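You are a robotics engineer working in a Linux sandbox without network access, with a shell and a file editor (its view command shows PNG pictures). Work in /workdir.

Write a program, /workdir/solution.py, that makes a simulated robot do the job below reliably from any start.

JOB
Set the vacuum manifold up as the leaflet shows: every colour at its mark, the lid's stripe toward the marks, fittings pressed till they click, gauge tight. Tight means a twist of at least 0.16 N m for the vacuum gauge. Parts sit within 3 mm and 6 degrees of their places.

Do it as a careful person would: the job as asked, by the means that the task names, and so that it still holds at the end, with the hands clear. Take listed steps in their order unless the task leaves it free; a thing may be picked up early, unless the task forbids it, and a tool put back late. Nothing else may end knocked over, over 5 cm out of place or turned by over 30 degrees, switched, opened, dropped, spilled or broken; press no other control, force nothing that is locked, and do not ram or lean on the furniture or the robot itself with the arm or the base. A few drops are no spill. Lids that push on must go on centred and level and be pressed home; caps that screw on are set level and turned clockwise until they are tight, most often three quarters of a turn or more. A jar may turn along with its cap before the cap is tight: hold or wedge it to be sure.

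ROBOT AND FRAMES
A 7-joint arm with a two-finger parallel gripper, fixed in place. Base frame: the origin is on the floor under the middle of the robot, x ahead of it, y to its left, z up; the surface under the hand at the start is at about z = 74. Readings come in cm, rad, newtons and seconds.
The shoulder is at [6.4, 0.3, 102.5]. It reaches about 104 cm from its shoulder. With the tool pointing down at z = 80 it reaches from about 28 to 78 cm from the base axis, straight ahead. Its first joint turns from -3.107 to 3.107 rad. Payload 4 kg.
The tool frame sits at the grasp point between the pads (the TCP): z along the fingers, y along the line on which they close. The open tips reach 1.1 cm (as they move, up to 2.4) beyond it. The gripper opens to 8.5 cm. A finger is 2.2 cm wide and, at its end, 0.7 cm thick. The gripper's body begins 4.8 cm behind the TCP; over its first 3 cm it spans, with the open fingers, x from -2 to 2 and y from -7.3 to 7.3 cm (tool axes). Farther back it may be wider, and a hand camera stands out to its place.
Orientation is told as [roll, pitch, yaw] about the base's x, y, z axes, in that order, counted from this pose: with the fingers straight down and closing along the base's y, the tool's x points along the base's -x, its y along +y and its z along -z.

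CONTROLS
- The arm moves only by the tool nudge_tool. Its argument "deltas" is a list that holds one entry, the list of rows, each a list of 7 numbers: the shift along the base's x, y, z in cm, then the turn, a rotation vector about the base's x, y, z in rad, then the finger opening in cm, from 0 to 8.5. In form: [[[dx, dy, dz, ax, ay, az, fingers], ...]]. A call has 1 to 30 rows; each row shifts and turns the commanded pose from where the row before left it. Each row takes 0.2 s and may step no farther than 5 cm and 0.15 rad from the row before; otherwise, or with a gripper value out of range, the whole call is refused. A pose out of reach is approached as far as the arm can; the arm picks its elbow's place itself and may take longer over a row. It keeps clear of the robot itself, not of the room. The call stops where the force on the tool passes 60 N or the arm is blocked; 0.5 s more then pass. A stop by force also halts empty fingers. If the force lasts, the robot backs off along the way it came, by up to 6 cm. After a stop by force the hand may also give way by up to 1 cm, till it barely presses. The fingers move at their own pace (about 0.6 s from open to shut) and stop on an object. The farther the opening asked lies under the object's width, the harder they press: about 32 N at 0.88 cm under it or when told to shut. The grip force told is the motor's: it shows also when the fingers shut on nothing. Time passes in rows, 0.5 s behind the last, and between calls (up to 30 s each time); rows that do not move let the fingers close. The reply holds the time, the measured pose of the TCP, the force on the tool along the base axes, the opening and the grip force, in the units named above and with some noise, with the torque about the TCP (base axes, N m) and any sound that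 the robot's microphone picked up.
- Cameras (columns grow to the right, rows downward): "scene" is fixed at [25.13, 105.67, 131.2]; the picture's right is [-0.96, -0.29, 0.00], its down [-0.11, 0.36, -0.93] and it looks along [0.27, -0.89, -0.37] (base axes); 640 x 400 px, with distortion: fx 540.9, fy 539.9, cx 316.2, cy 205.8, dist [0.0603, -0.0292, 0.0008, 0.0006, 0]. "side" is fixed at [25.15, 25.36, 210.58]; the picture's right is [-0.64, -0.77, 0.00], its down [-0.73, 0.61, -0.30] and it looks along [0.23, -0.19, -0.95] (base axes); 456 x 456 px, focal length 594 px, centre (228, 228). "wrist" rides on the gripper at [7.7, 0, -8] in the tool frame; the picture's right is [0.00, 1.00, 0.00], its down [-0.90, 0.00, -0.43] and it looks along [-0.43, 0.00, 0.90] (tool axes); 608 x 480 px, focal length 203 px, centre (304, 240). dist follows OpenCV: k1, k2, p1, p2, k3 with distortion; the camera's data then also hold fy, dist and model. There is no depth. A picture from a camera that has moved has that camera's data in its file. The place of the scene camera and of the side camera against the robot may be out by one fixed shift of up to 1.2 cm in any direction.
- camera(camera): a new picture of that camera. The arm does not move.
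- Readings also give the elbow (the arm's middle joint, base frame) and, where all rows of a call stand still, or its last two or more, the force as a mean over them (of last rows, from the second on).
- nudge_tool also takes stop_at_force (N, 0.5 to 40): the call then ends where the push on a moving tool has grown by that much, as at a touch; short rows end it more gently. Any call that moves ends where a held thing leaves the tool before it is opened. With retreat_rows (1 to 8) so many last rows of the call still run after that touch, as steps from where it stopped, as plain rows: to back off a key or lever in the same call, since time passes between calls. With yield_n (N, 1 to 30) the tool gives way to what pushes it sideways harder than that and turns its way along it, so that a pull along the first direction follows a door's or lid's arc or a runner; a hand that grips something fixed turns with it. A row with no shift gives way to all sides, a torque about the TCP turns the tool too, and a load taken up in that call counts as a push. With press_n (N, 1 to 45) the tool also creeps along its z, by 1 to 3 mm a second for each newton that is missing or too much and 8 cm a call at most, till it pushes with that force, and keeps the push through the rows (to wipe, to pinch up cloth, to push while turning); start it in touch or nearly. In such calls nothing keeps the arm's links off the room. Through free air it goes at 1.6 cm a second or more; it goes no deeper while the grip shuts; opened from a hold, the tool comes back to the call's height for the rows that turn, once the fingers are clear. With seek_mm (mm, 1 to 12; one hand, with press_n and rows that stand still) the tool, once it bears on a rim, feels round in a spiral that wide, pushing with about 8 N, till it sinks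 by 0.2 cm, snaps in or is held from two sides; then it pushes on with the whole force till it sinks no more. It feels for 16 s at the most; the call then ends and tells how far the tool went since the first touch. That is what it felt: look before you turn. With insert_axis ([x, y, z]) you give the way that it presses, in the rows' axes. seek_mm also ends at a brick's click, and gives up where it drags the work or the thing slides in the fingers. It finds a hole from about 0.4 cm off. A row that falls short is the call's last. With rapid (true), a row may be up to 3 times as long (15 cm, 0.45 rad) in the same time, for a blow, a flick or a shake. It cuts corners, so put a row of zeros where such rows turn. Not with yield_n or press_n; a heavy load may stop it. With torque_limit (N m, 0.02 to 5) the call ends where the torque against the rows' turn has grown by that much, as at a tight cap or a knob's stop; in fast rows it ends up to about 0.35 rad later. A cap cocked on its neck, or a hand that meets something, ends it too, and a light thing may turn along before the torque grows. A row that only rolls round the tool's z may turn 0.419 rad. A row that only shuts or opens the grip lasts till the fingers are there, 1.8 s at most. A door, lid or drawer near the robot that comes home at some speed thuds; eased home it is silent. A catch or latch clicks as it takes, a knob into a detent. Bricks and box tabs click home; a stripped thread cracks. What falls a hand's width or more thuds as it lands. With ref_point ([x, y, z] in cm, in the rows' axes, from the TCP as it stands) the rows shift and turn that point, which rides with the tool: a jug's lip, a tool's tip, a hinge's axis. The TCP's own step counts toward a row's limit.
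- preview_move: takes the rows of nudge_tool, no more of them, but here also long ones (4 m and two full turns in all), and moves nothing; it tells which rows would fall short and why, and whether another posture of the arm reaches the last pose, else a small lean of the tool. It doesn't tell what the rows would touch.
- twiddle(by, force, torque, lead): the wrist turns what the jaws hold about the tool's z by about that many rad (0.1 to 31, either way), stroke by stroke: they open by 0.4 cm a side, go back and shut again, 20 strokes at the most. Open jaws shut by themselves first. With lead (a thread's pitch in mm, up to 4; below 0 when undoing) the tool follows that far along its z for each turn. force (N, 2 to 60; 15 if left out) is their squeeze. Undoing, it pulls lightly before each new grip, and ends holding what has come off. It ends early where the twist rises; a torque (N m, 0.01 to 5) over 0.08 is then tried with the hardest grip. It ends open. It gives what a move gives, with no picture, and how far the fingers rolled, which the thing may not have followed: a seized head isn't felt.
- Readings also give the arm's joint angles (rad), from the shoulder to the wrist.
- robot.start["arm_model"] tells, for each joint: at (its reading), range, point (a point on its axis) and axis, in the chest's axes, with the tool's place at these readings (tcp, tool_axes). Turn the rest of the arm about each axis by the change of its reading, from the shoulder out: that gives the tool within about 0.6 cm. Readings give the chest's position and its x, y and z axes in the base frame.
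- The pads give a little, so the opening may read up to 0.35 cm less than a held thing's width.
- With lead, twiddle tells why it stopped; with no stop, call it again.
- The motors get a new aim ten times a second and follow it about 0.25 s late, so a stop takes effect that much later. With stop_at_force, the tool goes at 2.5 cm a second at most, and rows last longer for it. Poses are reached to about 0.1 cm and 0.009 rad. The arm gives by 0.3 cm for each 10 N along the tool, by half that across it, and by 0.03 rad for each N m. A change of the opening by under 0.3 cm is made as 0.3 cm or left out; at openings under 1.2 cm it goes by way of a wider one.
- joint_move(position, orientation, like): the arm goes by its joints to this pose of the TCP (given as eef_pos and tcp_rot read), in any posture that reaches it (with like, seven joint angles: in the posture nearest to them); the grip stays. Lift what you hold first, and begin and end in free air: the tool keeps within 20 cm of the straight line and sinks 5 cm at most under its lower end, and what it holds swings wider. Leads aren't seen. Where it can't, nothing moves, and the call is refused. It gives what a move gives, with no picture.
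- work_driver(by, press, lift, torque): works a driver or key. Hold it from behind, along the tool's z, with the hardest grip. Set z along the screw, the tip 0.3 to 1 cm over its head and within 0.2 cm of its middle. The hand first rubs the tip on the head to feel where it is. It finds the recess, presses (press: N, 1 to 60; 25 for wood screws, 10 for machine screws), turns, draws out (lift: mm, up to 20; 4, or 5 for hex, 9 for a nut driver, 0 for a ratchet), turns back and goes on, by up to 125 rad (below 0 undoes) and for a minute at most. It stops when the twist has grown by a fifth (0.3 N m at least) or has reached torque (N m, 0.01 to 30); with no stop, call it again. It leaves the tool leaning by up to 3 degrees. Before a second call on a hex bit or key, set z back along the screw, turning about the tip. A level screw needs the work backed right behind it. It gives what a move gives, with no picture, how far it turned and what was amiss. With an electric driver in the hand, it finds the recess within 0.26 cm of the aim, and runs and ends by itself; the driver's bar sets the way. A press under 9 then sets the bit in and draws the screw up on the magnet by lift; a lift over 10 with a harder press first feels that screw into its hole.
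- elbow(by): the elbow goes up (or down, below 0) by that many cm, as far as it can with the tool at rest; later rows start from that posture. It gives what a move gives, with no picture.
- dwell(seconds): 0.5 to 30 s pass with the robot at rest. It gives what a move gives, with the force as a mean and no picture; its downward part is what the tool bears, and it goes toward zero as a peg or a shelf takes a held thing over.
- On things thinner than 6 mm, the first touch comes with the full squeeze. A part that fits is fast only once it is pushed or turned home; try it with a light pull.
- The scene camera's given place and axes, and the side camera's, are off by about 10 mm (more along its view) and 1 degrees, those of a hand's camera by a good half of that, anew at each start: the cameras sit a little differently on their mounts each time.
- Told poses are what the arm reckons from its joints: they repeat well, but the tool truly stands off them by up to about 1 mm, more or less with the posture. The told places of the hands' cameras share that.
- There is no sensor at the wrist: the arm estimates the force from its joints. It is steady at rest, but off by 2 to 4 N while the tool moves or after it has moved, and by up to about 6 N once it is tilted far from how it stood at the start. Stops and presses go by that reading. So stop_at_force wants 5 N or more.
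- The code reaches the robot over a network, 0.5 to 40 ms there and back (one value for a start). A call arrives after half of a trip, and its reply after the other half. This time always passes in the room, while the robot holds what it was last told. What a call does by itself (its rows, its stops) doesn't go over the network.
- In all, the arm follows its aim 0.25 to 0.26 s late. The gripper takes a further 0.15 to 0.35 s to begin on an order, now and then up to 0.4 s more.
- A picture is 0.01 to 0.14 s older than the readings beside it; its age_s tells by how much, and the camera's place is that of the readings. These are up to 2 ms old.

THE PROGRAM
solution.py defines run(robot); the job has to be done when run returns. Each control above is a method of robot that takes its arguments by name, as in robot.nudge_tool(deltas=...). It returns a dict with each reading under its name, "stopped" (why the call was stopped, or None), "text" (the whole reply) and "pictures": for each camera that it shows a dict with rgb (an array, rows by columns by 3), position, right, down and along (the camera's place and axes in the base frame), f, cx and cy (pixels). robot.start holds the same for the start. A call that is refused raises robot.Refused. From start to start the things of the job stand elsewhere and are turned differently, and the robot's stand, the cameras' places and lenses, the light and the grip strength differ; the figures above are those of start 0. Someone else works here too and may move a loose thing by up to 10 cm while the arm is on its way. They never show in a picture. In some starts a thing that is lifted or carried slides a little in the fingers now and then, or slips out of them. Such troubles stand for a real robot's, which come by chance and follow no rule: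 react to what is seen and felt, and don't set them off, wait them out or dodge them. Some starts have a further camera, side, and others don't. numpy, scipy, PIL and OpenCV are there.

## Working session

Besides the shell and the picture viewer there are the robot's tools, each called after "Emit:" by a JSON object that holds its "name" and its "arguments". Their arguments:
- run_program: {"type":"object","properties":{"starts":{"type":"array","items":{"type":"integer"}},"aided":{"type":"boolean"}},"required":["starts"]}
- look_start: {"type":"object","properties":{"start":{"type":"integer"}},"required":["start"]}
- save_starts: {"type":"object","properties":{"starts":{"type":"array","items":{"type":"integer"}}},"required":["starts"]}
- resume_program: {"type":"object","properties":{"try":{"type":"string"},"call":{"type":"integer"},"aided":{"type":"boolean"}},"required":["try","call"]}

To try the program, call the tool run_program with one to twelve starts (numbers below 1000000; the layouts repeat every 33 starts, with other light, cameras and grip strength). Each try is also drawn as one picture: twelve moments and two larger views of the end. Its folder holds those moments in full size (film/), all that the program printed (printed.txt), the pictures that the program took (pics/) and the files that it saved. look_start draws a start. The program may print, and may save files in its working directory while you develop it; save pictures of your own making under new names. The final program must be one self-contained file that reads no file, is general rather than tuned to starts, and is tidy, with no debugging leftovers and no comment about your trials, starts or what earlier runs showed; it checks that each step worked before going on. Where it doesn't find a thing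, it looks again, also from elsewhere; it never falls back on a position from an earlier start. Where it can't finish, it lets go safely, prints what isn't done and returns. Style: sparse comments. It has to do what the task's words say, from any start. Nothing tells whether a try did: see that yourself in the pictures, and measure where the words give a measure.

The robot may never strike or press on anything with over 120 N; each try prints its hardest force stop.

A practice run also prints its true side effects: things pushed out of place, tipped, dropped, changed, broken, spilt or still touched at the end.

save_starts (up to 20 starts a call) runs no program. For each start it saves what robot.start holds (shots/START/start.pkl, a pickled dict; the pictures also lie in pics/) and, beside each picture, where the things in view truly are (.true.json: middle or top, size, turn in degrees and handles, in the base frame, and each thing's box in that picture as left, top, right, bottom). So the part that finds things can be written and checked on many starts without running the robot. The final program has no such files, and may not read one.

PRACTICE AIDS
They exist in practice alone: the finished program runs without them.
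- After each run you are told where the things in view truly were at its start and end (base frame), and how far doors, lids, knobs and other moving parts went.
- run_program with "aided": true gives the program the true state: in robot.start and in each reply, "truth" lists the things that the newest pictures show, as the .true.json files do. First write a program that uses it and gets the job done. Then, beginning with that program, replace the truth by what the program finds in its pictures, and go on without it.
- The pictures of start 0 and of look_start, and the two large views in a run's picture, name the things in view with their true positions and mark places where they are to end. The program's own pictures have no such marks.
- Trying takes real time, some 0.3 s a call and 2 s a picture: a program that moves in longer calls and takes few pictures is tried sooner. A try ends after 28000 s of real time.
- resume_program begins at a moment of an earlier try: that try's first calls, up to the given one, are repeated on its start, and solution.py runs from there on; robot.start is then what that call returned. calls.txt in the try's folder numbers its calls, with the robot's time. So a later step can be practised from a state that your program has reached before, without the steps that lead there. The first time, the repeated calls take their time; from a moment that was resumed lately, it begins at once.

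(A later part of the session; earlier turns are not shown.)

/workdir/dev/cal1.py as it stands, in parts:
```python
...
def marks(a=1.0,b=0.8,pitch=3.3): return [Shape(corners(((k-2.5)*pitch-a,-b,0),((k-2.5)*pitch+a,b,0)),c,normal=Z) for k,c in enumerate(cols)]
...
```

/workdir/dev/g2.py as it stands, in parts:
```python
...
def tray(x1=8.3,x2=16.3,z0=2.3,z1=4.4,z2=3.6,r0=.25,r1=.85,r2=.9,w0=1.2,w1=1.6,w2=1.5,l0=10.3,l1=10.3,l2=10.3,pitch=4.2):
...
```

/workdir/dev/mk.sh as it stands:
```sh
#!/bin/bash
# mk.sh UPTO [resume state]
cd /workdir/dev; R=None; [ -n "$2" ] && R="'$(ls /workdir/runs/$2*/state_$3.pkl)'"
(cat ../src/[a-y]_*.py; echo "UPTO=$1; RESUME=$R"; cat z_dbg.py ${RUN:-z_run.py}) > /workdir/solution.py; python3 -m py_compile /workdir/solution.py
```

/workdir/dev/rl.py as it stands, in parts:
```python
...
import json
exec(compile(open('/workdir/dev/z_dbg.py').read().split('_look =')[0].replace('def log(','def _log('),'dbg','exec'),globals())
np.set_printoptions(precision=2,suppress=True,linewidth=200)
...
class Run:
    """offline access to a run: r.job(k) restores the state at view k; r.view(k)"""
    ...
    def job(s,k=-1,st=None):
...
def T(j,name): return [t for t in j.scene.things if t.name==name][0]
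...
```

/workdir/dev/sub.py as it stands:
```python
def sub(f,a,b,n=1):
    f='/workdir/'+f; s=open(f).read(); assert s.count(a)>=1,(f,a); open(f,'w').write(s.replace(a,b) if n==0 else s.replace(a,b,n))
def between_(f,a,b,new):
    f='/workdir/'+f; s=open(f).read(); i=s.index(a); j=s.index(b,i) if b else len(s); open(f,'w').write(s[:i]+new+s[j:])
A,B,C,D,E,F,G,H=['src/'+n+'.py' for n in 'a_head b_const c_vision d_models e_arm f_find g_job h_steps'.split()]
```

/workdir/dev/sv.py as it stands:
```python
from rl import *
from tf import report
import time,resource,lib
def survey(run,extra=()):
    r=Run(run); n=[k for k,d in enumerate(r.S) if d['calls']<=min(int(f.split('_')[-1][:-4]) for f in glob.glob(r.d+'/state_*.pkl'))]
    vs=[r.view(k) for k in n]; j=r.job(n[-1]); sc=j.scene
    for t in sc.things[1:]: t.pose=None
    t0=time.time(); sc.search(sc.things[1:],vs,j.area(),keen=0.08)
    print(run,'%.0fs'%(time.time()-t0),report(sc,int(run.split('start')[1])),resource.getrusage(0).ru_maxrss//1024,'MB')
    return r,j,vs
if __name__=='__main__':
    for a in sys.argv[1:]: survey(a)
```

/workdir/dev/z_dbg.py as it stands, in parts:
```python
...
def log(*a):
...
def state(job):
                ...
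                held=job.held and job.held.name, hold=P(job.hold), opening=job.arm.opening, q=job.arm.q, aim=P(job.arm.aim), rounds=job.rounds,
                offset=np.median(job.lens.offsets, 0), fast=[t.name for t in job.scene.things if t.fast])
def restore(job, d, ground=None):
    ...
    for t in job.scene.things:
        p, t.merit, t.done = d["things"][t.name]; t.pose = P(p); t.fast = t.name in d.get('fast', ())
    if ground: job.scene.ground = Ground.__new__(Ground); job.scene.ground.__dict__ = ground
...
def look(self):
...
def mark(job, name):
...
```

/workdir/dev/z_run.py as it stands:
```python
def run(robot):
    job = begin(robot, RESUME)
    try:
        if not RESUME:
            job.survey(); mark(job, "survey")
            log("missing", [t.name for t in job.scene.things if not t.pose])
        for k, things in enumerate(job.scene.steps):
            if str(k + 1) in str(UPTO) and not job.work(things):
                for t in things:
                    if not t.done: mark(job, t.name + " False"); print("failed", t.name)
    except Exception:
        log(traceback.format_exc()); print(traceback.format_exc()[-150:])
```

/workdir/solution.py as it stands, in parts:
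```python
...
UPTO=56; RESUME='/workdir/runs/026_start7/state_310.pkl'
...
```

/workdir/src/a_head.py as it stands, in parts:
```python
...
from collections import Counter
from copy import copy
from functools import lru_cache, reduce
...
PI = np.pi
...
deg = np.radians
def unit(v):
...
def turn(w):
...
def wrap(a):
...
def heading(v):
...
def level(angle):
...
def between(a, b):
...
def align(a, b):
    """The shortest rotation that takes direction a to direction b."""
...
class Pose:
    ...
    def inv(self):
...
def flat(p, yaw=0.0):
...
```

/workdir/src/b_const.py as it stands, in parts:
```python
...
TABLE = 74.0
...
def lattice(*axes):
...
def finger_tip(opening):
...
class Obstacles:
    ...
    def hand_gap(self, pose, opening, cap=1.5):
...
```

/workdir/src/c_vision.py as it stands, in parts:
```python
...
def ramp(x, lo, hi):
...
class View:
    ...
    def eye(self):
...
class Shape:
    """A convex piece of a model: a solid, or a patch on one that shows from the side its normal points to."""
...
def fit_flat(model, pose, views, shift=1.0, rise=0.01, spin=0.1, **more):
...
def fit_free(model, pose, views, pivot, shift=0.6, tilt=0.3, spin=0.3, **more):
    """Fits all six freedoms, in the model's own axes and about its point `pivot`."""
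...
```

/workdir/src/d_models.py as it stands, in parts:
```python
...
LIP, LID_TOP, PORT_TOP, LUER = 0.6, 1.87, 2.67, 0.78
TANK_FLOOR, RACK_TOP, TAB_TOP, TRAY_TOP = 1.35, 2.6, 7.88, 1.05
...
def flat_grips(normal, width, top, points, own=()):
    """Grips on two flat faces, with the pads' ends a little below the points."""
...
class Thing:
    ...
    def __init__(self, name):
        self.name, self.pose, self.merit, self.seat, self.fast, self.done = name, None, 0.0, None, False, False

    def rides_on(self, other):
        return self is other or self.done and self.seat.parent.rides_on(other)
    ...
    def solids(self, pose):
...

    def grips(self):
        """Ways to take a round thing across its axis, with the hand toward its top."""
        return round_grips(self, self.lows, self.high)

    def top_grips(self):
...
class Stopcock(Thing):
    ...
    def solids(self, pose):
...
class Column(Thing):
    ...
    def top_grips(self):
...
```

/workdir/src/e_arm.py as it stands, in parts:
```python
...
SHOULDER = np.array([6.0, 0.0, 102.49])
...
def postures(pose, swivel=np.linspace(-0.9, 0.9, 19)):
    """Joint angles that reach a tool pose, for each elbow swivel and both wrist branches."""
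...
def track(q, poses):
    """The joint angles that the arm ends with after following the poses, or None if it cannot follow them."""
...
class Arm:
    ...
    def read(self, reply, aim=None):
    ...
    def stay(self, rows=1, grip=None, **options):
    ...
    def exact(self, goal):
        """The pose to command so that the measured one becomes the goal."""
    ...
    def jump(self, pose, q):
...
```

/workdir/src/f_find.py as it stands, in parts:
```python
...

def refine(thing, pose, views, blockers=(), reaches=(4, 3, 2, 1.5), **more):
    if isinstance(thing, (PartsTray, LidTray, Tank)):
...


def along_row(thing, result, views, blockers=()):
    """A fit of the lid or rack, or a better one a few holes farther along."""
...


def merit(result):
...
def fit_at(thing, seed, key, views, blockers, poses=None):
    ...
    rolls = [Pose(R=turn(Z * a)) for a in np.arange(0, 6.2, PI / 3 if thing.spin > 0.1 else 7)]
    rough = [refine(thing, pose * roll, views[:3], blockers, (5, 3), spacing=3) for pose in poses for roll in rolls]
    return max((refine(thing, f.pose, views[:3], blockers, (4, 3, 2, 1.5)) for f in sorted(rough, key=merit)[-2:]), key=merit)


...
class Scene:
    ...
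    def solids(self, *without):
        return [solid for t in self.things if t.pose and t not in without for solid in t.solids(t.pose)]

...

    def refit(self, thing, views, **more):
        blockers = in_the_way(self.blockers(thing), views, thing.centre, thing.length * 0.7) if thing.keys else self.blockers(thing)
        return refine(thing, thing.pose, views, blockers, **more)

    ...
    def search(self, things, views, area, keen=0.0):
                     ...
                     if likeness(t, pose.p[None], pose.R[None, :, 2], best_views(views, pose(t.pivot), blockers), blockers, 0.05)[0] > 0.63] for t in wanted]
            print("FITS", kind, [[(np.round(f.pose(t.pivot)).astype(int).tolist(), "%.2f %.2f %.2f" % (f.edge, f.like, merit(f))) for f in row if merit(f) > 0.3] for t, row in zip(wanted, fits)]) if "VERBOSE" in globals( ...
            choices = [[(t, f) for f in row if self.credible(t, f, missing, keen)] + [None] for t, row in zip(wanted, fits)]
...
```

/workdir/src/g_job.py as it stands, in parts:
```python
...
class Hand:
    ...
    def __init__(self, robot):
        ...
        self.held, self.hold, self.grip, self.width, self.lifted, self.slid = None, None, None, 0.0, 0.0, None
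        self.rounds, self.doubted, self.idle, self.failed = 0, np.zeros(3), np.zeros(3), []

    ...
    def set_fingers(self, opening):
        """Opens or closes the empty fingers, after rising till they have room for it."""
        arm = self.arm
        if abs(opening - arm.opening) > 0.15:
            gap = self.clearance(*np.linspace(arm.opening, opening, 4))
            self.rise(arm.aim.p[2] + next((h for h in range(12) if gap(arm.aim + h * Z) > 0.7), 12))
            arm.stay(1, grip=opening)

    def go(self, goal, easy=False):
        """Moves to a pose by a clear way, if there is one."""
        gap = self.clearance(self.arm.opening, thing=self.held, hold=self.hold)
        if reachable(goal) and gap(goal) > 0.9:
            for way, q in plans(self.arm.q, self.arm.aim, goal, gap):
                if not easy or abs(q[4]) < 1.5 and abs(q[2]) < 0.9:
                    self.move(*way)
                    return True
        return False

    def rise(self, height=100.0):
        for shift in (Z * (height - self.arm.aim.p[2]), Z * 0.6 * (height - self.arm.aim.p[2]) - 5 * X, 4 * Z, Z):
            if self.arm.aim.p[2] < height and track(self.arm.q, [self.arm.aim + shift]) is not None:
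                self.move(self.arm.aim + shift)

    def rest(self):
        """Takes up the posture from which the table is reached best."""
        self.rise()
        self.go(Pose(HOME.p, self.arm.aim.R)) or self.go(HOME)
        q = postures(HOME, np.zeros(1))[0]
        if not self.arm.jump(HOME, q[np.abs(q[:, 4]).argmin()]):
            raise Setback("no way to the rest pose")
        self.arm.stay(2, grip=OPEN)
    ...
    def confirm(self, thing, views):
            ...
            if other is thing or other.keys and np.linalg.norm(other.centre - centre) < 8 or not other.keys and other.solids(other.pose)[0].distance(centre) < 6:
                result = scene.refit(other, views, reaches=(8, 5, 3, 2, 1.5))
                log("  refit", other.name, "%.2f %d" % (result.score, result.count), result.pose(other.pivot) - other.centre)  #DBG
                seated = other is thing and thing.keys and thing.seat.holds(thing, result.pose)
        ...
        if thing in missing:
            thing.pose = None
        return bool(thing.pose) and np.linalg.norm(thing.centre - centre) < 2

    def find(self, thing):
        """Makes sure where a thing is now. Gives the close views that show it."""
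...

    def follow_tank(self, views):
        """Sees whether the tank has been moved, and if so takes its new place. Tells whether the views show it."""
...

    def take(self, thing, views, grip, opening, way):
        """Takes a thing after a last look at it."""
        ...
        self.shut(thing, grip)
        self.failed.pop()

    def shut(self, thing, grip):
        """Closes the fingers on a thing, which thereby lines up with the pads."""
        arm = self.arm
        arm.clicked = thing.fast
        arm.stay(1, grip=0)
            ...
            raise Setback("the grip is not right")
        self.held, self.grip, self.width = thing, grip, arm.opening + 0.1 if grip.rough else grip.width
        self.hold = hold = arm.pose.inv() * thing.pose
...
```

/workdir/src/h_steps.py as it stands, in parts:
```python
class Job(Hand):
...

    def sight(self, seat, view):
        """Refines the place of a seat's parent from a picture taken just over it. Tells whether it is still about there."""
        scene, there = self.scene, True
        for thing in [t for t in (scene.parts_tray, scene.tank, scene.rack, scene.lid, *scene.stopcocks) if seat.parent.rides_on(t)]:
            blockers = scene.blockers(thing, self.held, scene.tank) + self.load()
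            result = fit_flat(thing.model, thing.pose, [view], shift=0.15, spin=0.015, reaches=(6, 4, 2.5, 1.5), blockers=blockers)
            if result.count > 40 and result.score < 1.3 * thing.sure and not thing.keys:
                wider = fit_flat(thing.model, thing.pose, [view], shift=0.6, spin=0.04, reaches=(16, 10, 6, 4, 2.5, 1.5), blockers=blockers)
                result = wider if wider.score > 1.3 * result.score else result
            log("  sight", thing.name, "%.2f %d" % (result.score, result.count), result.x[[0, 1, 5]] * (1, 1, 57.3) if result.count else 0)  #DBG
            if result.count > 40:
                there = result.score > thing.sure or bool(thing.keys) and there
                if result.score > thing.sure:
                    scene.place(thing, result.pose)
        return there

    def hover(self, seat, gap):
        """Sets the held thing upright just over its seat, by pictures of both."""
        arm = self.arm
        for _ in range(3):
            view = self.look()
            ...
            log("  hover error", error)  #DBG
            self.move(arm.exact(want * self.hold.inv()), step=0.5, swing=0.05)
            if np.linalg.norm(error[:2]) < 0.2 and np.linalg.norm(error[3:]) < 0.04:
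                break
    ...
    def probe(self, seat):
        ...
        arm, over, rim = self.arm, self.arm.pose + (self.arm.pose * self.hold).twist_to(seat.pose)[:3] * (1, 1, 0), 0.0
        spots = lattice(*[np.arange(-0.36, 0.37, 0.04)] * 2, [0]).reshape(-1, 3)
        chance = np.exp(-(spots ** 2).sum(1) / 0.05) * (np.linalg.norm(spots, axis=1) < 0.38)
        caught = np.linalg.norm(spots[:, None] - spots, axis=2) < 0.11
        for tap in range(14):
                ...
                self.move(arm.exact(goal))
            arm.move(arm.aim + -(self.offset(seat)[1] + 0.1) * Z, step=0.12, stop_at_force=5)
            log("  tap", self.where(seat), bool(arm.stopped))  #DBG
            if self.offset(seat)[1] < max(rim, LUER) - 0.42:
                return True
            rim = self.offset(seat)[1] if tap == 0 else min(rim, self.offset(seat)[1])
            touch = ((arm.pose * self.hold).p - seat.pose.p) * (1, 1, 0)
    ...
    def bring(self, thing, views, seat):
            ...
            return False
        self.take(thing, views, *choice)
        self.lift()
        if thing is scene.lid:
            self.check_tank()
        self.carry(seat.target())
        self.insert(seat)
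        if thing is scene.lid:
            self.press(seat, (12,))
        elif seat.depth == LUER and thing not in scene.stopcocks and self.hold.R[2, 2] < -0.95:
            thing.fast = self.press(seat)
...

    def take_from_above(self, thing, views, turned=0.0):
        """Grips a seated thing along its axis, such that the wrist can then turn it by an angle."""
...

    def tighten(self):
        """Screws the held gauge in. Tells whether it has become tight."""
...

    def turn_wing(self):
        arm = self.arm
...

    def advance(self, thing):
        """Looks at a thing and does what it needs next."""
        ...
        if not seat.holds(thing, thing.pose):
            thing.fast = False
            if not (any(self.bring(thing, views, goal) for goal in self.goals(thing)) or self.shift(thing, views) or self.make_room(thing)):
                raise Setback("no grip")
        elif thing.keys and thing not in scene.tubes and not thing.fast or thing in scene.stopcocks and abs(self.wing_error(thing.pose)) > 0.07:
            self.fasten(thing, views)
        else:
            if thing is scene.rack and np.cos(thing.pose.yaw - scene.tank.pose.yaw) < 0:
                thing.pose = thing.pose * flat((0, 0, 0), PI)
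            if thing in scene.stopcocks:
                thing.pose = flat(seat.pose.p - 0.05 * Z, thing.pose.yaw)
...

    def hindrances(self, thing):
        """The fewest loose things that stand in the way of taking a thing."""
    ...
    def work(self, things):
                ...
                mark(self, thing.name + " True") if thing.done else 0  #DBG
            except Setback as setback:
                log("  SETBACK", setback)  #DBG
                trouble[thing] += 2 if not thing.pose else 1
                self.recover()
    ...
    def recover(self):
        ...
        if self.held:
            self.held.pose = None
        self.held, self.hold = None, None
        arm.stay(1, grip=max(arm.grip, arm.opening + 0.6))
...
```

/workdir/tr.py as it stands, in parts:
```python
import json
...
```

```bash
cd /workdir/dev; cat > reg.sh <<E
#!/bin/bash
(python3 sv.py 026_start{4,5,7,9} 025_start1 > /tmp/r1.txt 2>&1) & 
python3 tf.py c 0 2 12 15 22 25 28 31 > /tmp/r2.txt 2>&1; wait; cat /tmp/r1.txt /tmp/r2.txt | cut -c1-200
E
chmod +x reg.sh; time ./reg.sh
```

```text
026_start4 24s greCol 0.41 e0.33! | purCol 0.35 | greSto 0.68 e0.36! 288 MB
026_start5 25s lid 0.70 e0.61! | greCol 0.43 e0.47! | plu 0.52 e0.58! 288 MB
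026_start7 28s  298 MB
026_start9 28s redCol 0.64 e0.47! | purCol NONE 317 MB
Traceback (most recent call last):
  File "/workdir/dev/sv.py", line 12, in <module>
    for a in sys.argv[1:]: survey(a)
                           ~~~~~~^^^
  File "/workdir/dev/sv.py", line 8, in survey
    t0=time.time(); sc.search(sc.things[1:],vs,j.area(),keen=0.08)
                    ~~~~~~~~~^^^^^^^^^^^^^^^^^^^^^^^^^^^^^^^^^^^^^
  File "/workdir/src/f_find.py", line 358, in search
    [fit_at(t, pose(t.pivot), t.pivot, views, blockers, [pose]) for pose in self.expected(t)
                                                                            ~~~~~~~~~~~~~^^^
  File "/workdir/src/f_find.py", line 374, in expected
    return self.slots(thing) + [pose for pose in (thing.pose, thing.seat.ready and thing.seat.pose) if pose]
                                                                                   ^^^^^^^^^^^^^^^
  File "/workdir/src/f_find.py", line 263, in pose
    return flat(self.parent.pose(self.point), self.parent.pose.yaw)
                ~~~~~~~~~~~~~~~~^^^^^^^^^^^^
TypeError: 'NoneType' object is not callable
0 25s 
2 25s redTub 1.00 e0.35! | yelTub 1.00 e0.35! | greTub 0.85 e0.34! | bluTub 0.50 e0.37! | purTub 1.00 e0.34! | redCol 0.80 e0.31! | yelCol 0.57 e0.40! | greCol 0.57 e0.42! | yelSto 0.69 e0.33! | plu N
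12 30s gau NONE
15 20s lid 0.60 e0.36! | greSto NONE
22 19s lid NONE | greCol 0.44 e0.39!
25 18s redSto NONE
28 22s greTub 0.45 | bluTub 0.44
31 19s 
real	3m1.187s
user	5m5.737s
sys	0m1.790s
```

```bash
cd /workdir/dev; sed -i 's/ 025_start1//' reg.sh; python3 - <<'E'
from sub import *
# --- refine
between_(F,'def refine(','def along_row(','''def refine(thing, pose, views, blockers=(), reaches=(4, 3, 2, 1.5)):
    if isinstance(thing, (PartsTray, LidTray, Tank)):
        return fit_flat(thing.model, pose, views, reaches=reaches, blockers=blockers)

    def fitted(start, steps, **more):
        return fit_free(thing.model, start, views, thing.pivot, spin=thing.spin, reaches=steps, blockers=blockers, **more)

    result = fitted(pose, reaches)
    if len(reaches) < 3:
        return result
    loose = dict(shift=1e-3, play=1.5) if thing.keys else {}
    if thing.keys:
        result = fitted(result.pose, (3, 2, 1.5), **loose)
    if between(result.pose.R[:, 2], Z) < 0.06:
        plumb = Pose(result.pose(thing.pivot), align(result.pose.R[:, 2], Z) @ result.pose.R) * Pose(-np.array(thing.pivot))
        floors = [z for z in (TABLE, TABLE + TRAY_TOP) if abs(plumb.p[2] - z) < 0.35 and not thing.keys]
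        if floors:
            plumb = fit_flat(thing.model, plumb + (floors[0] - plumb.p[2]) * Z, views, rise=0.02, reaches=reaches[-3:], blockers=blockers)
        else:
            plumb = fitted(plumb, reaches[-3:], tilt=1e-4, **loose)
        result = plumb if plumb.score > 0.87 * result.score else result
    if thing.keys:
        result.like = likeness(thing, result.pose.p[None], result.pose.R[None, :, 2], views, blockers, 0.05)[0]  #DBG
        result.score = np.sqrt(result.edges * ramp(likeness(thing, result.pose.p[None], result.pose.R[None, :, 2], views, blockers, 0.05)[0], 0.6, 0.95))
    return result


''')
sub(F,'(f.edge, f.like, merit(f))','(f.edges, f.like, merit(f))')
sub(F,'refine(thing, pose * roll, views[:3], blockers, (5, 3), spacing=3)','refine(thing, pose * roll, views[:3], blockers, (5, 3))')
sub(F,'''def refit(self, thing, views, **more):''','''def refit(self, thing, views, reaches=(4, 3, 2, 1.5)):''')
sub(F,'return refine(thing, thing.pose, views, blockers, **more)','return refine(thing, thing.pose, views, blockers, reaches)')
# --- ghosts
sub(D,'''self.name, self.pose, self.merit, self.seat, self.fast, self.done = name, None, 0.0, None, False, False
''','''self.name, self.pose, self.merit, self.seat, self.fast, self.done = name, None, 0.0, None, False, False
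        self.last = None  # where it was before it went missing
''')
sub(F,'''return [solid for t in self.things if t.pose and t not in without for solid in t.solids(t.pose)]''','''return [solid for t in self.things if (t.pose or t.last) and t not in without for solid in t.solids(t.pose or t.last)]''')
sub(F,'''for pose in (thing.pose, thing.seat.ready and thing.seat.pose) if pose]''','''for pose in (thing.pose or thing.last, thing.seat.ready and thing.seat.pose) if pose]''')
sub(G,'''                result = scene.refit(other, views, reaches=(8, 5, 3, 2, 1.5))
''','''                result = scene.refit(other, views, (8, 5, 3, 2, 1.5))
                if other is thing and merit(result) < thing.least + 0.15:
                    result = max(result, scene.refit(thing, views, (16, 12, 8, 5, 3, 2, 1.5)), key=merit)
''')
sub(G,'''            thing.pose = None
        return bool(thing.pose) and''','''            thing.last, thing.pose = thing.pose, None
        return bool(thing.pose) and''')
between_(G,'    def find(self, thing):','    def follow_tank(','''    def hunt(self, thing):
        """Looks for a missing thing round where it was, then on the whole table, then in the tray."""
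        scene, views = self.scene, []
        if thing.last:
            spot = np.r_[thing.last(thing.pivot)[:2], max(TABLE, thing.last.p[2] - 3)]
            views = [self.look_down(spot + 7 * level(self.rounds + k * 2 * PI / 3), 20, 7) for k in range(3)]
            scene.search([t for t in scene.things[2:] if not t.pose], views, self.area(spot, 14), keen=0.1)
        for scan in (self.scan, self.scan_tray)[:1 + bool(thing.keys)]:
            if not thing.pose:
                views += scan()
                self.follow_tank(views)
                scene.search([t for t in scene.things[2:] if not t.pose or not t.done], views, self.area(), keen=0.07 if scan == self.scan else 0.14)

    def find(self, thing):
        """Makes sure where a thing is now. Gives the close views that show it."""
        for _ in range(4):
            if not thing.pose:
                self.hunt(thing)
            if thing.pose:
                views = [self.look_at(thing)]
                views.append(self.look_at(thing, views))
                if self.confirm(thing, views):
                    return views
        raise Setback("not found")

''')
# --- take = reach + shut
between_(G,'    def take(self, thing, views','    def shut(','''    def reach(self, thing, views, grip, opening, way):
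        """Sets the open fingers round a thing, after a last look at it."""
        arm, before = self.arm, thing.pose
        self.set_fingers(opening)
        self.move(*way)
        arm.stay(2)
        view = self.look()
        alone, result = (self.scene.refit(thing, v) for v in ([view], views + [view, view]))
        aside = np.linalg.norm(np.cross(alone.pose(thing.pivot) - thing.centre, unit(thing.centre - view.eye.p)))
        log("  last look %.2f %d aside %.2f, all %.2f" % (alone.edges, alone.count, aside, result.score), result.pose(thing.pivot) - thing.centre)  #DBG
        if alone.count < 30 or alone.edges > (0.22 if thing.keys else 0.6 * thing.least) and aside < 0.6:
            thing.pose = result.pose
        elif np.linalg.norm(self.doubted - thing.centre) > 0.4:
            self.doubted = thing.centre
            raise Setback("it has been moved")
        change = align(before.R[:, 2], thing.pose.R[:, 2]) if thing.keys else thing.pose.R @ before.R.T
        tool = Pose(thing.centre, change) * Pose(-before(thing.pivot)) * before * grip.pose
        tool += max(0, 0.25 - self.scene.obstacles(thing).hand_gap(tool, grip.width, 0.5)) * Z
        self.failed.append(before * grip.pose)
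        self.move(arm.exact(tool + 3 * Z), step=1.2)
        if self.scene.obstacles().hand_gap(tool + 1.2 * Z, opening) > 0.3:
            self.move(arm.exact(tool + 1.2 * Z), step=1.2)
        arm.move(arm.exact(tool), step=0.3, stop_at_force=9)
        log("  at grip", arm.pose.p - tool.p, arm.force, arm.stopped)  #DBG
        if arm.pose.p[2] > tool.p[2] + 0.25:
            raise Setback("the fingers met something")

    def take(self, thing, views, grip, opening, way):
        self.reach(thing, views, grip, opening, way)
        self.shut(thing, grip)
        self.lift()

''')
sub(G,'''        self.held, self.grip, self.width = thing''','''        self.failed.pop()
        self.held, self.grip, self.width = thing''')
sub(H,'''        self.take(thing, views, *choice)
        self.lift()
''','''        self.take(thing, views, *choice)
''',0)
# --- sight
between_(H,'    def sight(','    def hover(','''    def sight(self, seat, view):
        """Refines the place of a seat's parent from a picture taken just over it. Tells whether it is still about there."""
        scene, there = self.scene, True
        chain = [t for t in (scene.parts_tray, scene.tank, scene.rack, scene.lid) if seat.parent.rides_on(t)]
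        for thing in chain:
            riders = [t for t in scene.things if t.keys and t.rides_on(thing)] * (thing is scene.lid)
            model = thing.dressed(riders) if thing is scene.lid else thing.model
            blockers = scene.blockers(thing, self.held, scene.tank, *riders) + self.load()
            result = fit_flat(model, thing.pose, [view], shift=0.15, rise=0.06, spin=0.01, reaches=(6, 4, 2.5, 1.5), blockers=blockers)
            if result.count > 40 and result.score < 1.3 * thing.sure:
                wider = fit_flat(model, thing.pose, [view], shift=0.6, spin=0.04, reaches=(16, 10, 6, 4, 2.5, 1.5), blockers=blockers)
                result = wider if wider.score > 1.3 * result.score else result
            log("  sight", thing.name, "%.2f %d" % (result.score, result.count), result.x[[0, 1, 2, 5]] * (1, 1, 1, 57.3) if result.count else 0)  #DBG
            if result.count > 40:
                there = result.score > thing.sure
                if there and (thing is chain[-1] or np.hypot(*result.x[:2]) > 0.25):
                    scene.place(thing, result.pose + -result.x[2] * Z)
        return there

''')
sub(D,'''    def grips(self):
        return flat_grips(Y, 5.8,''','''    def dressed(self, riders):
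        """The picture model of the stripe, the open ports and the parts that sit on the lid."""
        poses = {t: self.pose.inv() * t.pose for t in riders}
        model = [Shape(s.points, s.kind, Z) for s in self.model[1:] if all(np.hypot(*(s.centre - pose.p)[:2]) > 1 for pose in poses.values())]
        for thing, pose in poses.items():
            model += [Shape(pose(s.points), s.kind, s.normal, None if s.on is None else s.on + len(model) - 1, 0.4) for s in thing.model[1:]]
        return model

    def grips(self):
        return flat_grips(Y, 5.8,''')
sub(H,'''            self.move(arm.exact(want * self.hold.inv()), step=0.5, swing=0.05)
''','''            self.move(arm.exact(want * self.hold.inv()), step=0.5, swing=0.05, stop_at_force=12)
''')
# --- probe
sub(H,'''arm.move(arm.aim + -(self.offset(seat)[1] + 0.1) * Z, step=0.12, stop_at_force=5)
            log("  tap", self.where(seat), bool(arm.stopped))  #DBG
            if self.offset(seat)[1] < max(rim, LUER) - 0.42:
                return True
''','''arm.move(arm.aim + -(self.offset(seat)[1] + 0.45) * Z, step=0.12, stop_at_force=5)
            log("  tap", self.where(seat), bool(arm.stopped))  #DBG
            if self.offset(seat)[1] < max(rim, LUER) - 0.42:
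                return self.offset(seat)[1] > -0.33
''')
# --- fasten
between_(H,'    def take_from_above(','    def tighten(','''    def reach_from_above(self, thing, views):
        """Sets the open fingers round a seated thing along its axis; at a stopcock, with the camera over the wing."""
        facing = thing.pose.yaw if thing in self.scene.stopcocks else heading(thing.centre - SHOULDER)
        for grip, opening in sorted(self.takes(thing, thing.top_grips()), key=lambda o: abs(wrap((thing.pose * o[0].pose).yaw - facing))):
            tool = thing.pose * grip.pose
            for way, _ in plans(self.arm.q, self.arm.aim, tool + 3.5 * Z, self.clearance(opening), [tool]):
                self.reach(thing, views, grip, opening, way)
                return grip
        raise Setback("no grip from above")

''')
between_(H,'    def turn_wing(','    def advance(','''    def rolls(self, *angles):
        """Tool poses for turning the hand about its plumb line by one angle after another, if the wrist can do that."""
        aim, totals = self.arm.aim, np.cumsum((0,) + angles)
        poses = [Pose(aim.p, turn(Z * a) @ aim.R) for a, b in zip(totals, totals[1:]) for a in np.linspace(a, b, 4)[1:]]
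        return poses if track(self.arm.q, poses) is not None else None

    def see_wing(self, thing):
        """Takes a stopcock's pose from a picture of it between the open fingers, and centres these on it. Tells how far the wing is from the camera's side."""
        arm, view = self.arm, self.look()
        place = np.r_[thing.pose.p[:2], thing.seat.pose.p[2]]
        blockers = in_the_way(self.scene.blockers(thing), [view], thing.centre, 2)
        fits = [fit_flat(thing.model, flat(place, arm.pose.yaw + a), [view], shift=0.15, rise=0.04, spin=0.3, reaches=(8, 5, 3, 2, 1.5, 1.5), spacing=1, blockers=blockers)
                for a in np.arange(0, 6.2, PI / 8)]
        best = max(fits, key=lambda f: f.count * (f.score - 0.25))
        log("  wing %.1f (was %.1f) score %.2f %d" % (np.degrees(best.pose.yaw), np.degrees(thing.pose.yaw), best.score, best.count), best.pose.p - arm.pose.p)  #DBG
        thing.pose = best.pose
        axis = arm.pose(Z * (finger_tip(thing.width) - 0.4))
        self.move(arm.exact(arm.pose + np.clip(thing.pose.p - axis, -0.25, 0.25) * (1, 1, 0)), step=0.3)
        return wrap(thing.pose.yaw - arm.pose.yaw)

    def turn_wing(self, thing, grip):
        """Finds the wing of the stopcock between the open fingers, grips it and turns the wing toward the marks."""
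        for _ in range(3):
            aside = self.see_wing(thing)
            if abs(aside) < 0.42:
                break
            self.move(*next(filter(None, (self.rolls(a) for a in (aside, aside - 0.3 * np.sign(aside), aside - 2 * PI * np.sign(aside), -aside)))))
        else:
            raise Setback("its wing is not to be seen")
        error = self.wing_error(thing.pose)
        first = next((a for a in sorted(np.arange(-3, 3.1, 0.25), key=abs) if self.rolls(a, error + 0.1 * np.sign(error))), 0)
        if first:
            self.move(*self.rolls(first))
        self.shut(thing, grip)
        for _ in range(2):
            error = self.wing_error(self.arm.pose * self.hold)
            log("  turn %.1f" % np.degrees(error), first)  #DBG
            if abs(error) > 0.01:
                self.move(*self.rolls(error) or [self.arm.aim])
        if abs(self.wing_error(self.arm.pose * self.hold)) > 0.03:
            raise Setback("its wing cannot be turned")

    def fasten(self, thing, views):
        """Takes a seated thing from above, and screws it tight or turns it right and presses it home."""
        grip = self.reach_from_above(thing, views)
        if thing in self.scene.stopcocks:
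            self.turn_wing(thing, grip)
        else:
            self.shut(thing, grip)
        self.idle = self.arm.force
        fast = self.tighten() if thing is self.scene.gauge else self.press(thing.seat)
        self.let_go()
        if fast:
            self.settle(thing)

    def settle(self, thing):
        """Notes that a thing is in its place for good."""
        if thing is self.scene.rack and np.cos(thing.pose.yaw - self.scene.tank.pose.yaw) < 0:
            thing.pose = thing.pose * flat((0, 0, 0), PI)
        if thing.seat.depth == LUER:
            thing.pose = flat(thing.seat.pose.p - 0.05 * Z, thing.pose.yaw)
        thing.done = True

''')
between_(H,'''            thing.fast = False
''','    def hindrances(','''            if not (any(self.bring(thing, views, goal) for goal in self.goals(thing)) or self.shift(thing, views) or self.make_room(thing)):
                raise Setback("no grip")
        elif thing.keys and thing not in scene.tubes:
            self.fasten(thing, views)
        else:
            self.settle(thing)

''')
sub(H,'''        if thing is scene.lid:
            self.press(seat, (12,))
        elif seat.depth == LUER and thing not in scene.stopcocks and self.hold.R[2, 2] < -0.95:
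            thing.fast = self.press(seat)
        self.let_go()
''','''        if thing is scene.lid:
            self.press(seat, (12,))
        fast = seat.depth == LUER and thing not in scene.stopcocks and self.hold.R[2, 2] < -0.95 and self.press(seat)
        self.let_go()
        if fast:
            self.settle(thing)
''')
sub(G,'arm.clicked = thing.fast','arm.clicked = False')
sub(D,'self.seat, self.fast, self.done = name, None, 0.0, None, False, False','self.seat, self.done = name, None, 0.0, None, False')
sub(H,'''            self.held.pose = None
''','''            self.held.pose = self.held.last = None
''')
sub('dev/z_dbg.py',', fast=[t.name for t in job.scene.things if t.fast]','')
sub('dev/z_dbg.py',"; t.fast = t.name in d.get('fast', ())",'')
E
grep -n "fast" ../src/*.py | head -20; ./reg.sh
```

```text
../src/h_steps.py:129:        fast = seat.depth == LUER and thing not in scene.stopcocks and self.hold.R[2, 2] < -0.95 and self.press(seat)
../src/h_steps.py:131:        if fast:
../src/h_steps.py:278:    def fasten(self, thing, views):
../src/h_steps.py:286:        fast = self.tighten() if thing is self.scene.gauge else self.press(thing.seat)
../src/h_steps.py:288:        if fast:
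../src/h_steps.py:308:            self.fasten(thing, views)
026_start4 26s greCol 0.42 e0.35! | yelSto 0.75 e0.30! 288 MB
026_start5 30s lid 0.70 e0.53! | greCol 0.49 e0.40! | plu 0.53 e0.58! 288 MB
026_start7 27s  297 MB
026_start9 29s redCol 0.66 e0.53! | purCol NONE 317 MB
0 22s greCol 0.74 e0.41!
2 31s redTub 1.00 e0.35! | yelTub 1.00 e0.35! | greTub 0.85 e0.34! | bluTub 0.50 e0.37! | purTub 1.00 e0.34! | redCol 0.80 e0.31! | yelCol 0.60 e0.40! | greCol 0.58 e0.43! | yelSto 0.71 e0.35! | plu N
12 30s 
15 21s lid 0.60 e0.36! | greSto NONE
22 19s lid NONE | greCol 0.45 e0.34!
25 20s redSto NONE
28 25s greTub 0.45
31 21s 
```

```bash
cd /workdir/dev; python3 - <<'E'
from sub import *
sub(H,'''        fast = seat.depth == LUER and thing not in scene.stopcocks and self.hold.R[2, 2] < -0.95 and self.press(seat)
''','''        fast = seat.depth == LUER and (self.press(seat) if thing not in scene.stopcocks and self.hold.R[2, 2] < -0.95 else self.arm.clicked)
''')
sub(H,'''        self.let_go()
        if fast:
            self.settle(thing)

    def settle(''','''        self.let_go()
        if not fast:
            raise Setback("it does not go home")
        self.settle(thing)

    def settle(''')
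E
cat > t4.py <<'E'
from rl import *
import re
lib.log=lambda *a: out.append(' '.join(str(x) for x in a))
r=Run(sys.argv[1]); L=open(r.d+'/log.txt').read().split('\n')
k=None; cases=[]
for i,l in enumerate(L):
    m=re.search(r'look (\d+)$',l)
    if m: k=int(m.group(1))
    if '  over ' in l:
        taps=[]; n=i+1
        while ' tap ' in L[n] or 'HEARD' in L[n]:
            if ' tap ' in L[n]: taps.append((np.array(re.search(r'\[(.*?)\]',L[n]).group(1).split(),float),'True' in L[n]))
            n+=1
        if taps: cases.append((k,taps))
for k,taps in cases:
    j=r.job(k); j2=r.job(k+1); t=j.held; seat=t.seat; off,st=taps[-1]
    hole=T(j2,t.name).seat.pose(off); old=T(j2,t.name).seat.pose.p
    v=r.view(k); j.arm.pose=v.tool; prior=seat.pose.p; out=[]
    j.sight(seat,v); el=np.degrees(np.arcsin(unit(v.eye.p-prior)[2])); s=unit((v.eye.p-prior)*(1,1,0)); B=np.c_[s,np.cross(Z,s)]
    print(k,t.name[:3]+t.name.split()[-1][:3],'el %.0f taps %d'%(el,len(taps)),'in' if off[2]<0.3 and st else 'OUT','prior',(prior-hole)@B,'old',(old-hole)@B,'new',(seat.pose.p-hole)@B,out[-1][8:])
E
python3 t4.py 029_start7
```

```text
5 redsto el 63 taps 3 in prior [0.11 0.01] old [ 0.14 -0.01] new [ 0.15 -0.02] lid 0.83 155 [ 0.03 -0.03  0.   -0.05]
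24 yelsto el 76 taps 4 in prior [-0.1   0.09] old [-0.07 -0.02] new [-0.08 -0.01] lid 0.74 81 [-0.09  0.04  0.    0.03]
39 gresto el 35 taps 8 in prior [ 0.02 -0.11] old [ 0.18 -0.12] new [ 0.16 -0.03] lid 0.78 307 [-0.12 -0.11 -0.04 -0.3 ]
57 pursto el 35 taps 3 OUT prior [ 0.35 -0.13] old [ 0.24 -0.04] new [0.25 0.06] lid 0.61 349 [ 0.02 -0.22  0.05  0.1 ]
74 pluplu el 14 taps 1 OUT prior [ 0.03 -0.03] old [0.01 0.06] new [-0.02  0.1 ] lid 0.58 403 [ 0.13 -0.07 -0.02 -0.44]
96 pluplu el 71 taps 3 OUT prior [ 0.12 -0.02] old [ 0.1  -0.03] new [ 0.06 -0.03] lid 0.64 291 [0.04 0.04 0.01 0.19]
131 blusto el 39 taps 4 OUT prior [ 0.17 -0.  ] old [ 0.21 -0.  ] new [0.23 0.03] lid 0.69 450 [-0.04 -0.05  0.01 -0.05]
274 purcol el 68 taps 9 OUT prior [-0.3  -0.23] old [-0.08 -0.12] new [-0.11 -0.05] lid 0.73 369 [ 0.23  0.16 -0.01 -0.21]
299 yelcol el 67 taps 8 OUT prior [-0.39  0.04] old [-0.28 -0.04] new [-0.54  0.24] lid 0.82 334 [ 0.   -0.25  0.01  0.01]
341 grecol el 67 taps 1 in prior [0.06 0.02] old [ 0.04 -0.02] new [0.04 0.01] lid 0.64 461 [-0.02 -0.02 -0.01  0.04]
354 redcol el 67 taps 3 in prior [0.16 0.  ] old [0.16 0.01] new [ 0.14 -0.04] lid 0.56 558 [-0.01 -0.05 -0.01 -0.03]
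384 yelcol el 68 taps 2 in prior [ 0.02 -0.07] old [ 0.09 -0.  ] new [-0.   -0.04] lid 0.67 204 [-0.03 -0.01 -0.   -0.01]
392 blucol el 67 taps 1 OUT prior [-0.02 -0.01] old [-0.02 -0.04] new [0.09 0.03] lid 0.46 670 [-0.01  0.12 -0.01  0.12]
```

```bash
cd /workdir/dev; python3 - <<'E'
from sub import *
sub(H,'''        spots = lattice(*[np.arange(-0.36, 0.37, 0.04)] * 2, [0]).reshape(-1, 3)
        chance = np.exp(-(spots ** 2).sum(1) / 0.05) * (np.linalg.norm(spots, axis=1) < 0.38)
''','''        spots = lattice(*[np.arange(-0.4, 0.41, 0.04)] * 2, [0]).reshape(-1, 3)
        sight = unit((arm.pose(self.lens.mount.p) - seat.pose.p) * (1, 1, 0))
        chance = np.exp(-(spots @ sight) ** 2 / 0.07 - (spots @ np.cross(Z, sight)) ** 2 / 0.025) * (np.linalg.norm(spots, axis=1) < 0.42)
''')
sub(G,'''        self.go(Pose(HOME.p, self.arm.aim.R)) or self.go(HOME)
        q = postures(HOME, np.zeros(1))[0]
        if not self.arm.jump(HOME, q[np.abs(q[:, 4]).argmin()]):''','''        high = HOME + 4 * Z
        self.go(Pose(high.p, self.arm.aim.R)) or self.go(high)
        q = postures(high, np.zeros(1))[0]
        if not self.arm.jump(high, q[np.abs(q[:, 4]).argmin()]):''')
sub(H,'''            except Setback as setback:
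                log("  SETBACK", setback)  #DBG
''','''            except self.troubles as setback:
                log("  SETBACK", setback if isinstance(setback, Setback) else traceback.format_exc())  #DBG
''')
sub(H,'''        arm = self.arm
        if self.holding():
            self.put_back()
        if self.held:
            self.held.pose = self.held.last = None
        self.held, self.hold = None, None
        arm.stay(1, grip=max(arm.grip, arm.opening + 0.6))
        self.rise(min(arm.pose.p[2] + 7, 100))
''','''        arm = self.arm
        if self.holding():
            with suppress(*self.troubles):
                self.put_back()
        if self.held:
            self.held.pose = self.held.last = None
        self.held, self.hold = None, None
        arm.stay(1, grip=max(arm.grip, arm.opening + 0.6))
        with suppress(*self.troubles):
            self.rise(min(arm.pose.p[2] + 7, 100))

    def begin(self):
        """Finds the things. Tells whether that worked."""
        for _ in range(3):
            try:
                self.survey()
                return True
            except self.troubles:
                log("  SETBACK", traceback.format_exc())  #DBG
                self.recover()
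        return False

    def end(self):
        with suppress(*self.troubles):
            self.rest()
        left = [thing.name for step in self.scene.steps for thing in step if not thing.done]
        print("Not done: " + ", ".join(left) if left else "The manifold is set up.")
''')
sub(G,'''        self.rounds, self.doubted''','''        self.troubles = (Setback, robot.Refused, ValueError)
        self.rounds, self.doubted''')
sub(A,'from copy import copy','from contextlib import suppress\nfrom copy import copy')
open('/workdir/src/z_main.py','w').write('''

def run(robot):
    job = Job(robot)
    if job.begin():
        for things in job.scene.steps:
            if not job.work(things):
                break
    job.end()
''')
open('/workdir/dev/z_run.py','w').write('''def run(robot):
    job = begin(robot, RESUME)
    try:
        if not RESUME:
            job.begin(); mark(job, "survey")
            log("missing", [t.name for t in job.scene.things if not t.pose])
        for k, things in enumerate(job.scene.steps):
            if str(k + 1) in str(UPTO) and not job.work(things):
                for t in things:
                    if not t.done: mark(job, t.name + " False")
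                if k in (1, 3): break
        job.end(); mark(job, "end")
    except Exception:
        log(traceback.format_exc()); print(traceback.format_exc()[-150:])
''')
sub(H,'''self.move(*next(filter(None, (self.rolls(a) for a in (aside, aside - 0.3 * np.sign(aside), aside - 2 * PI * np.sign(aside), -aside)))))''',
'''self.move(*next(filter(None, (self.rolls(aside - a * np.sign(aside)) for a in (0, 0.3, 2 * PI))), [self.arm.aim]))''')
E
cat > t3.py <<E
from rl import *
lib.log=lambda *a: None
r=Run('031_start7')
out=[]
for k in range(8,45):
    v=r.view(k); j=r.job(k); t=T(j,'red stopcock'); tr=[x for x in r.S[k]['truth'] if x['name']=='red stopcock'][0]
    if v.opening<2: continue
    j.look=lambda: v; j.arm.pose=v.tool; j.move=lambda *a,**k: None; j.held=None
    a=j.see_wing(t); out.append((np.degrees(wrap(deg(tr['yaw']-90)-v.tool.yaw)),np.degrees(wrap(t.pose.yaw-deg(tr['yaw']-90))),*(t.pose.p[:2]-[62.8,12])*10))
print(np.array(sorted(out)).T.round(1))
E
python3 t3.py; ./mk.sh 123456
```

```text
[[-28.9 -28.9 -27.6 -20.1 -16.9 -16.9 -12.1 -12.1  -8.9  -7.9  -4.2  -4.1  -0.1   0.9   3.1   4.2   7.6   8.   21.7  21.7]
 [  0.3  -0.2  -1.   -0.5  -0.   -1.3  -1.   -1.5  -0.9  -1.   -0.7  -1.5   1.    2.2   1.1   1.2   1.9   2.8   0.3  -0.9]
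 [  0.3   0.2  -1.    0.3  -0.7  -0.7  -0.6  -0.8  -0.8  -0.9  -0.6  -0.8  -0.7  -0.7  -0.3  -0.7  -0.5  -0.8  -0.4  -0.5]
 [ -0.5  -0.4  -0.3  -0.   -0.4  -0.4  -0.   -0.6  -0.3  -0.5  -0.7  -0.4   0.   -0.4  -0.3  -0.7  -0.4  -0.8  -0.9  -1. ]]
```

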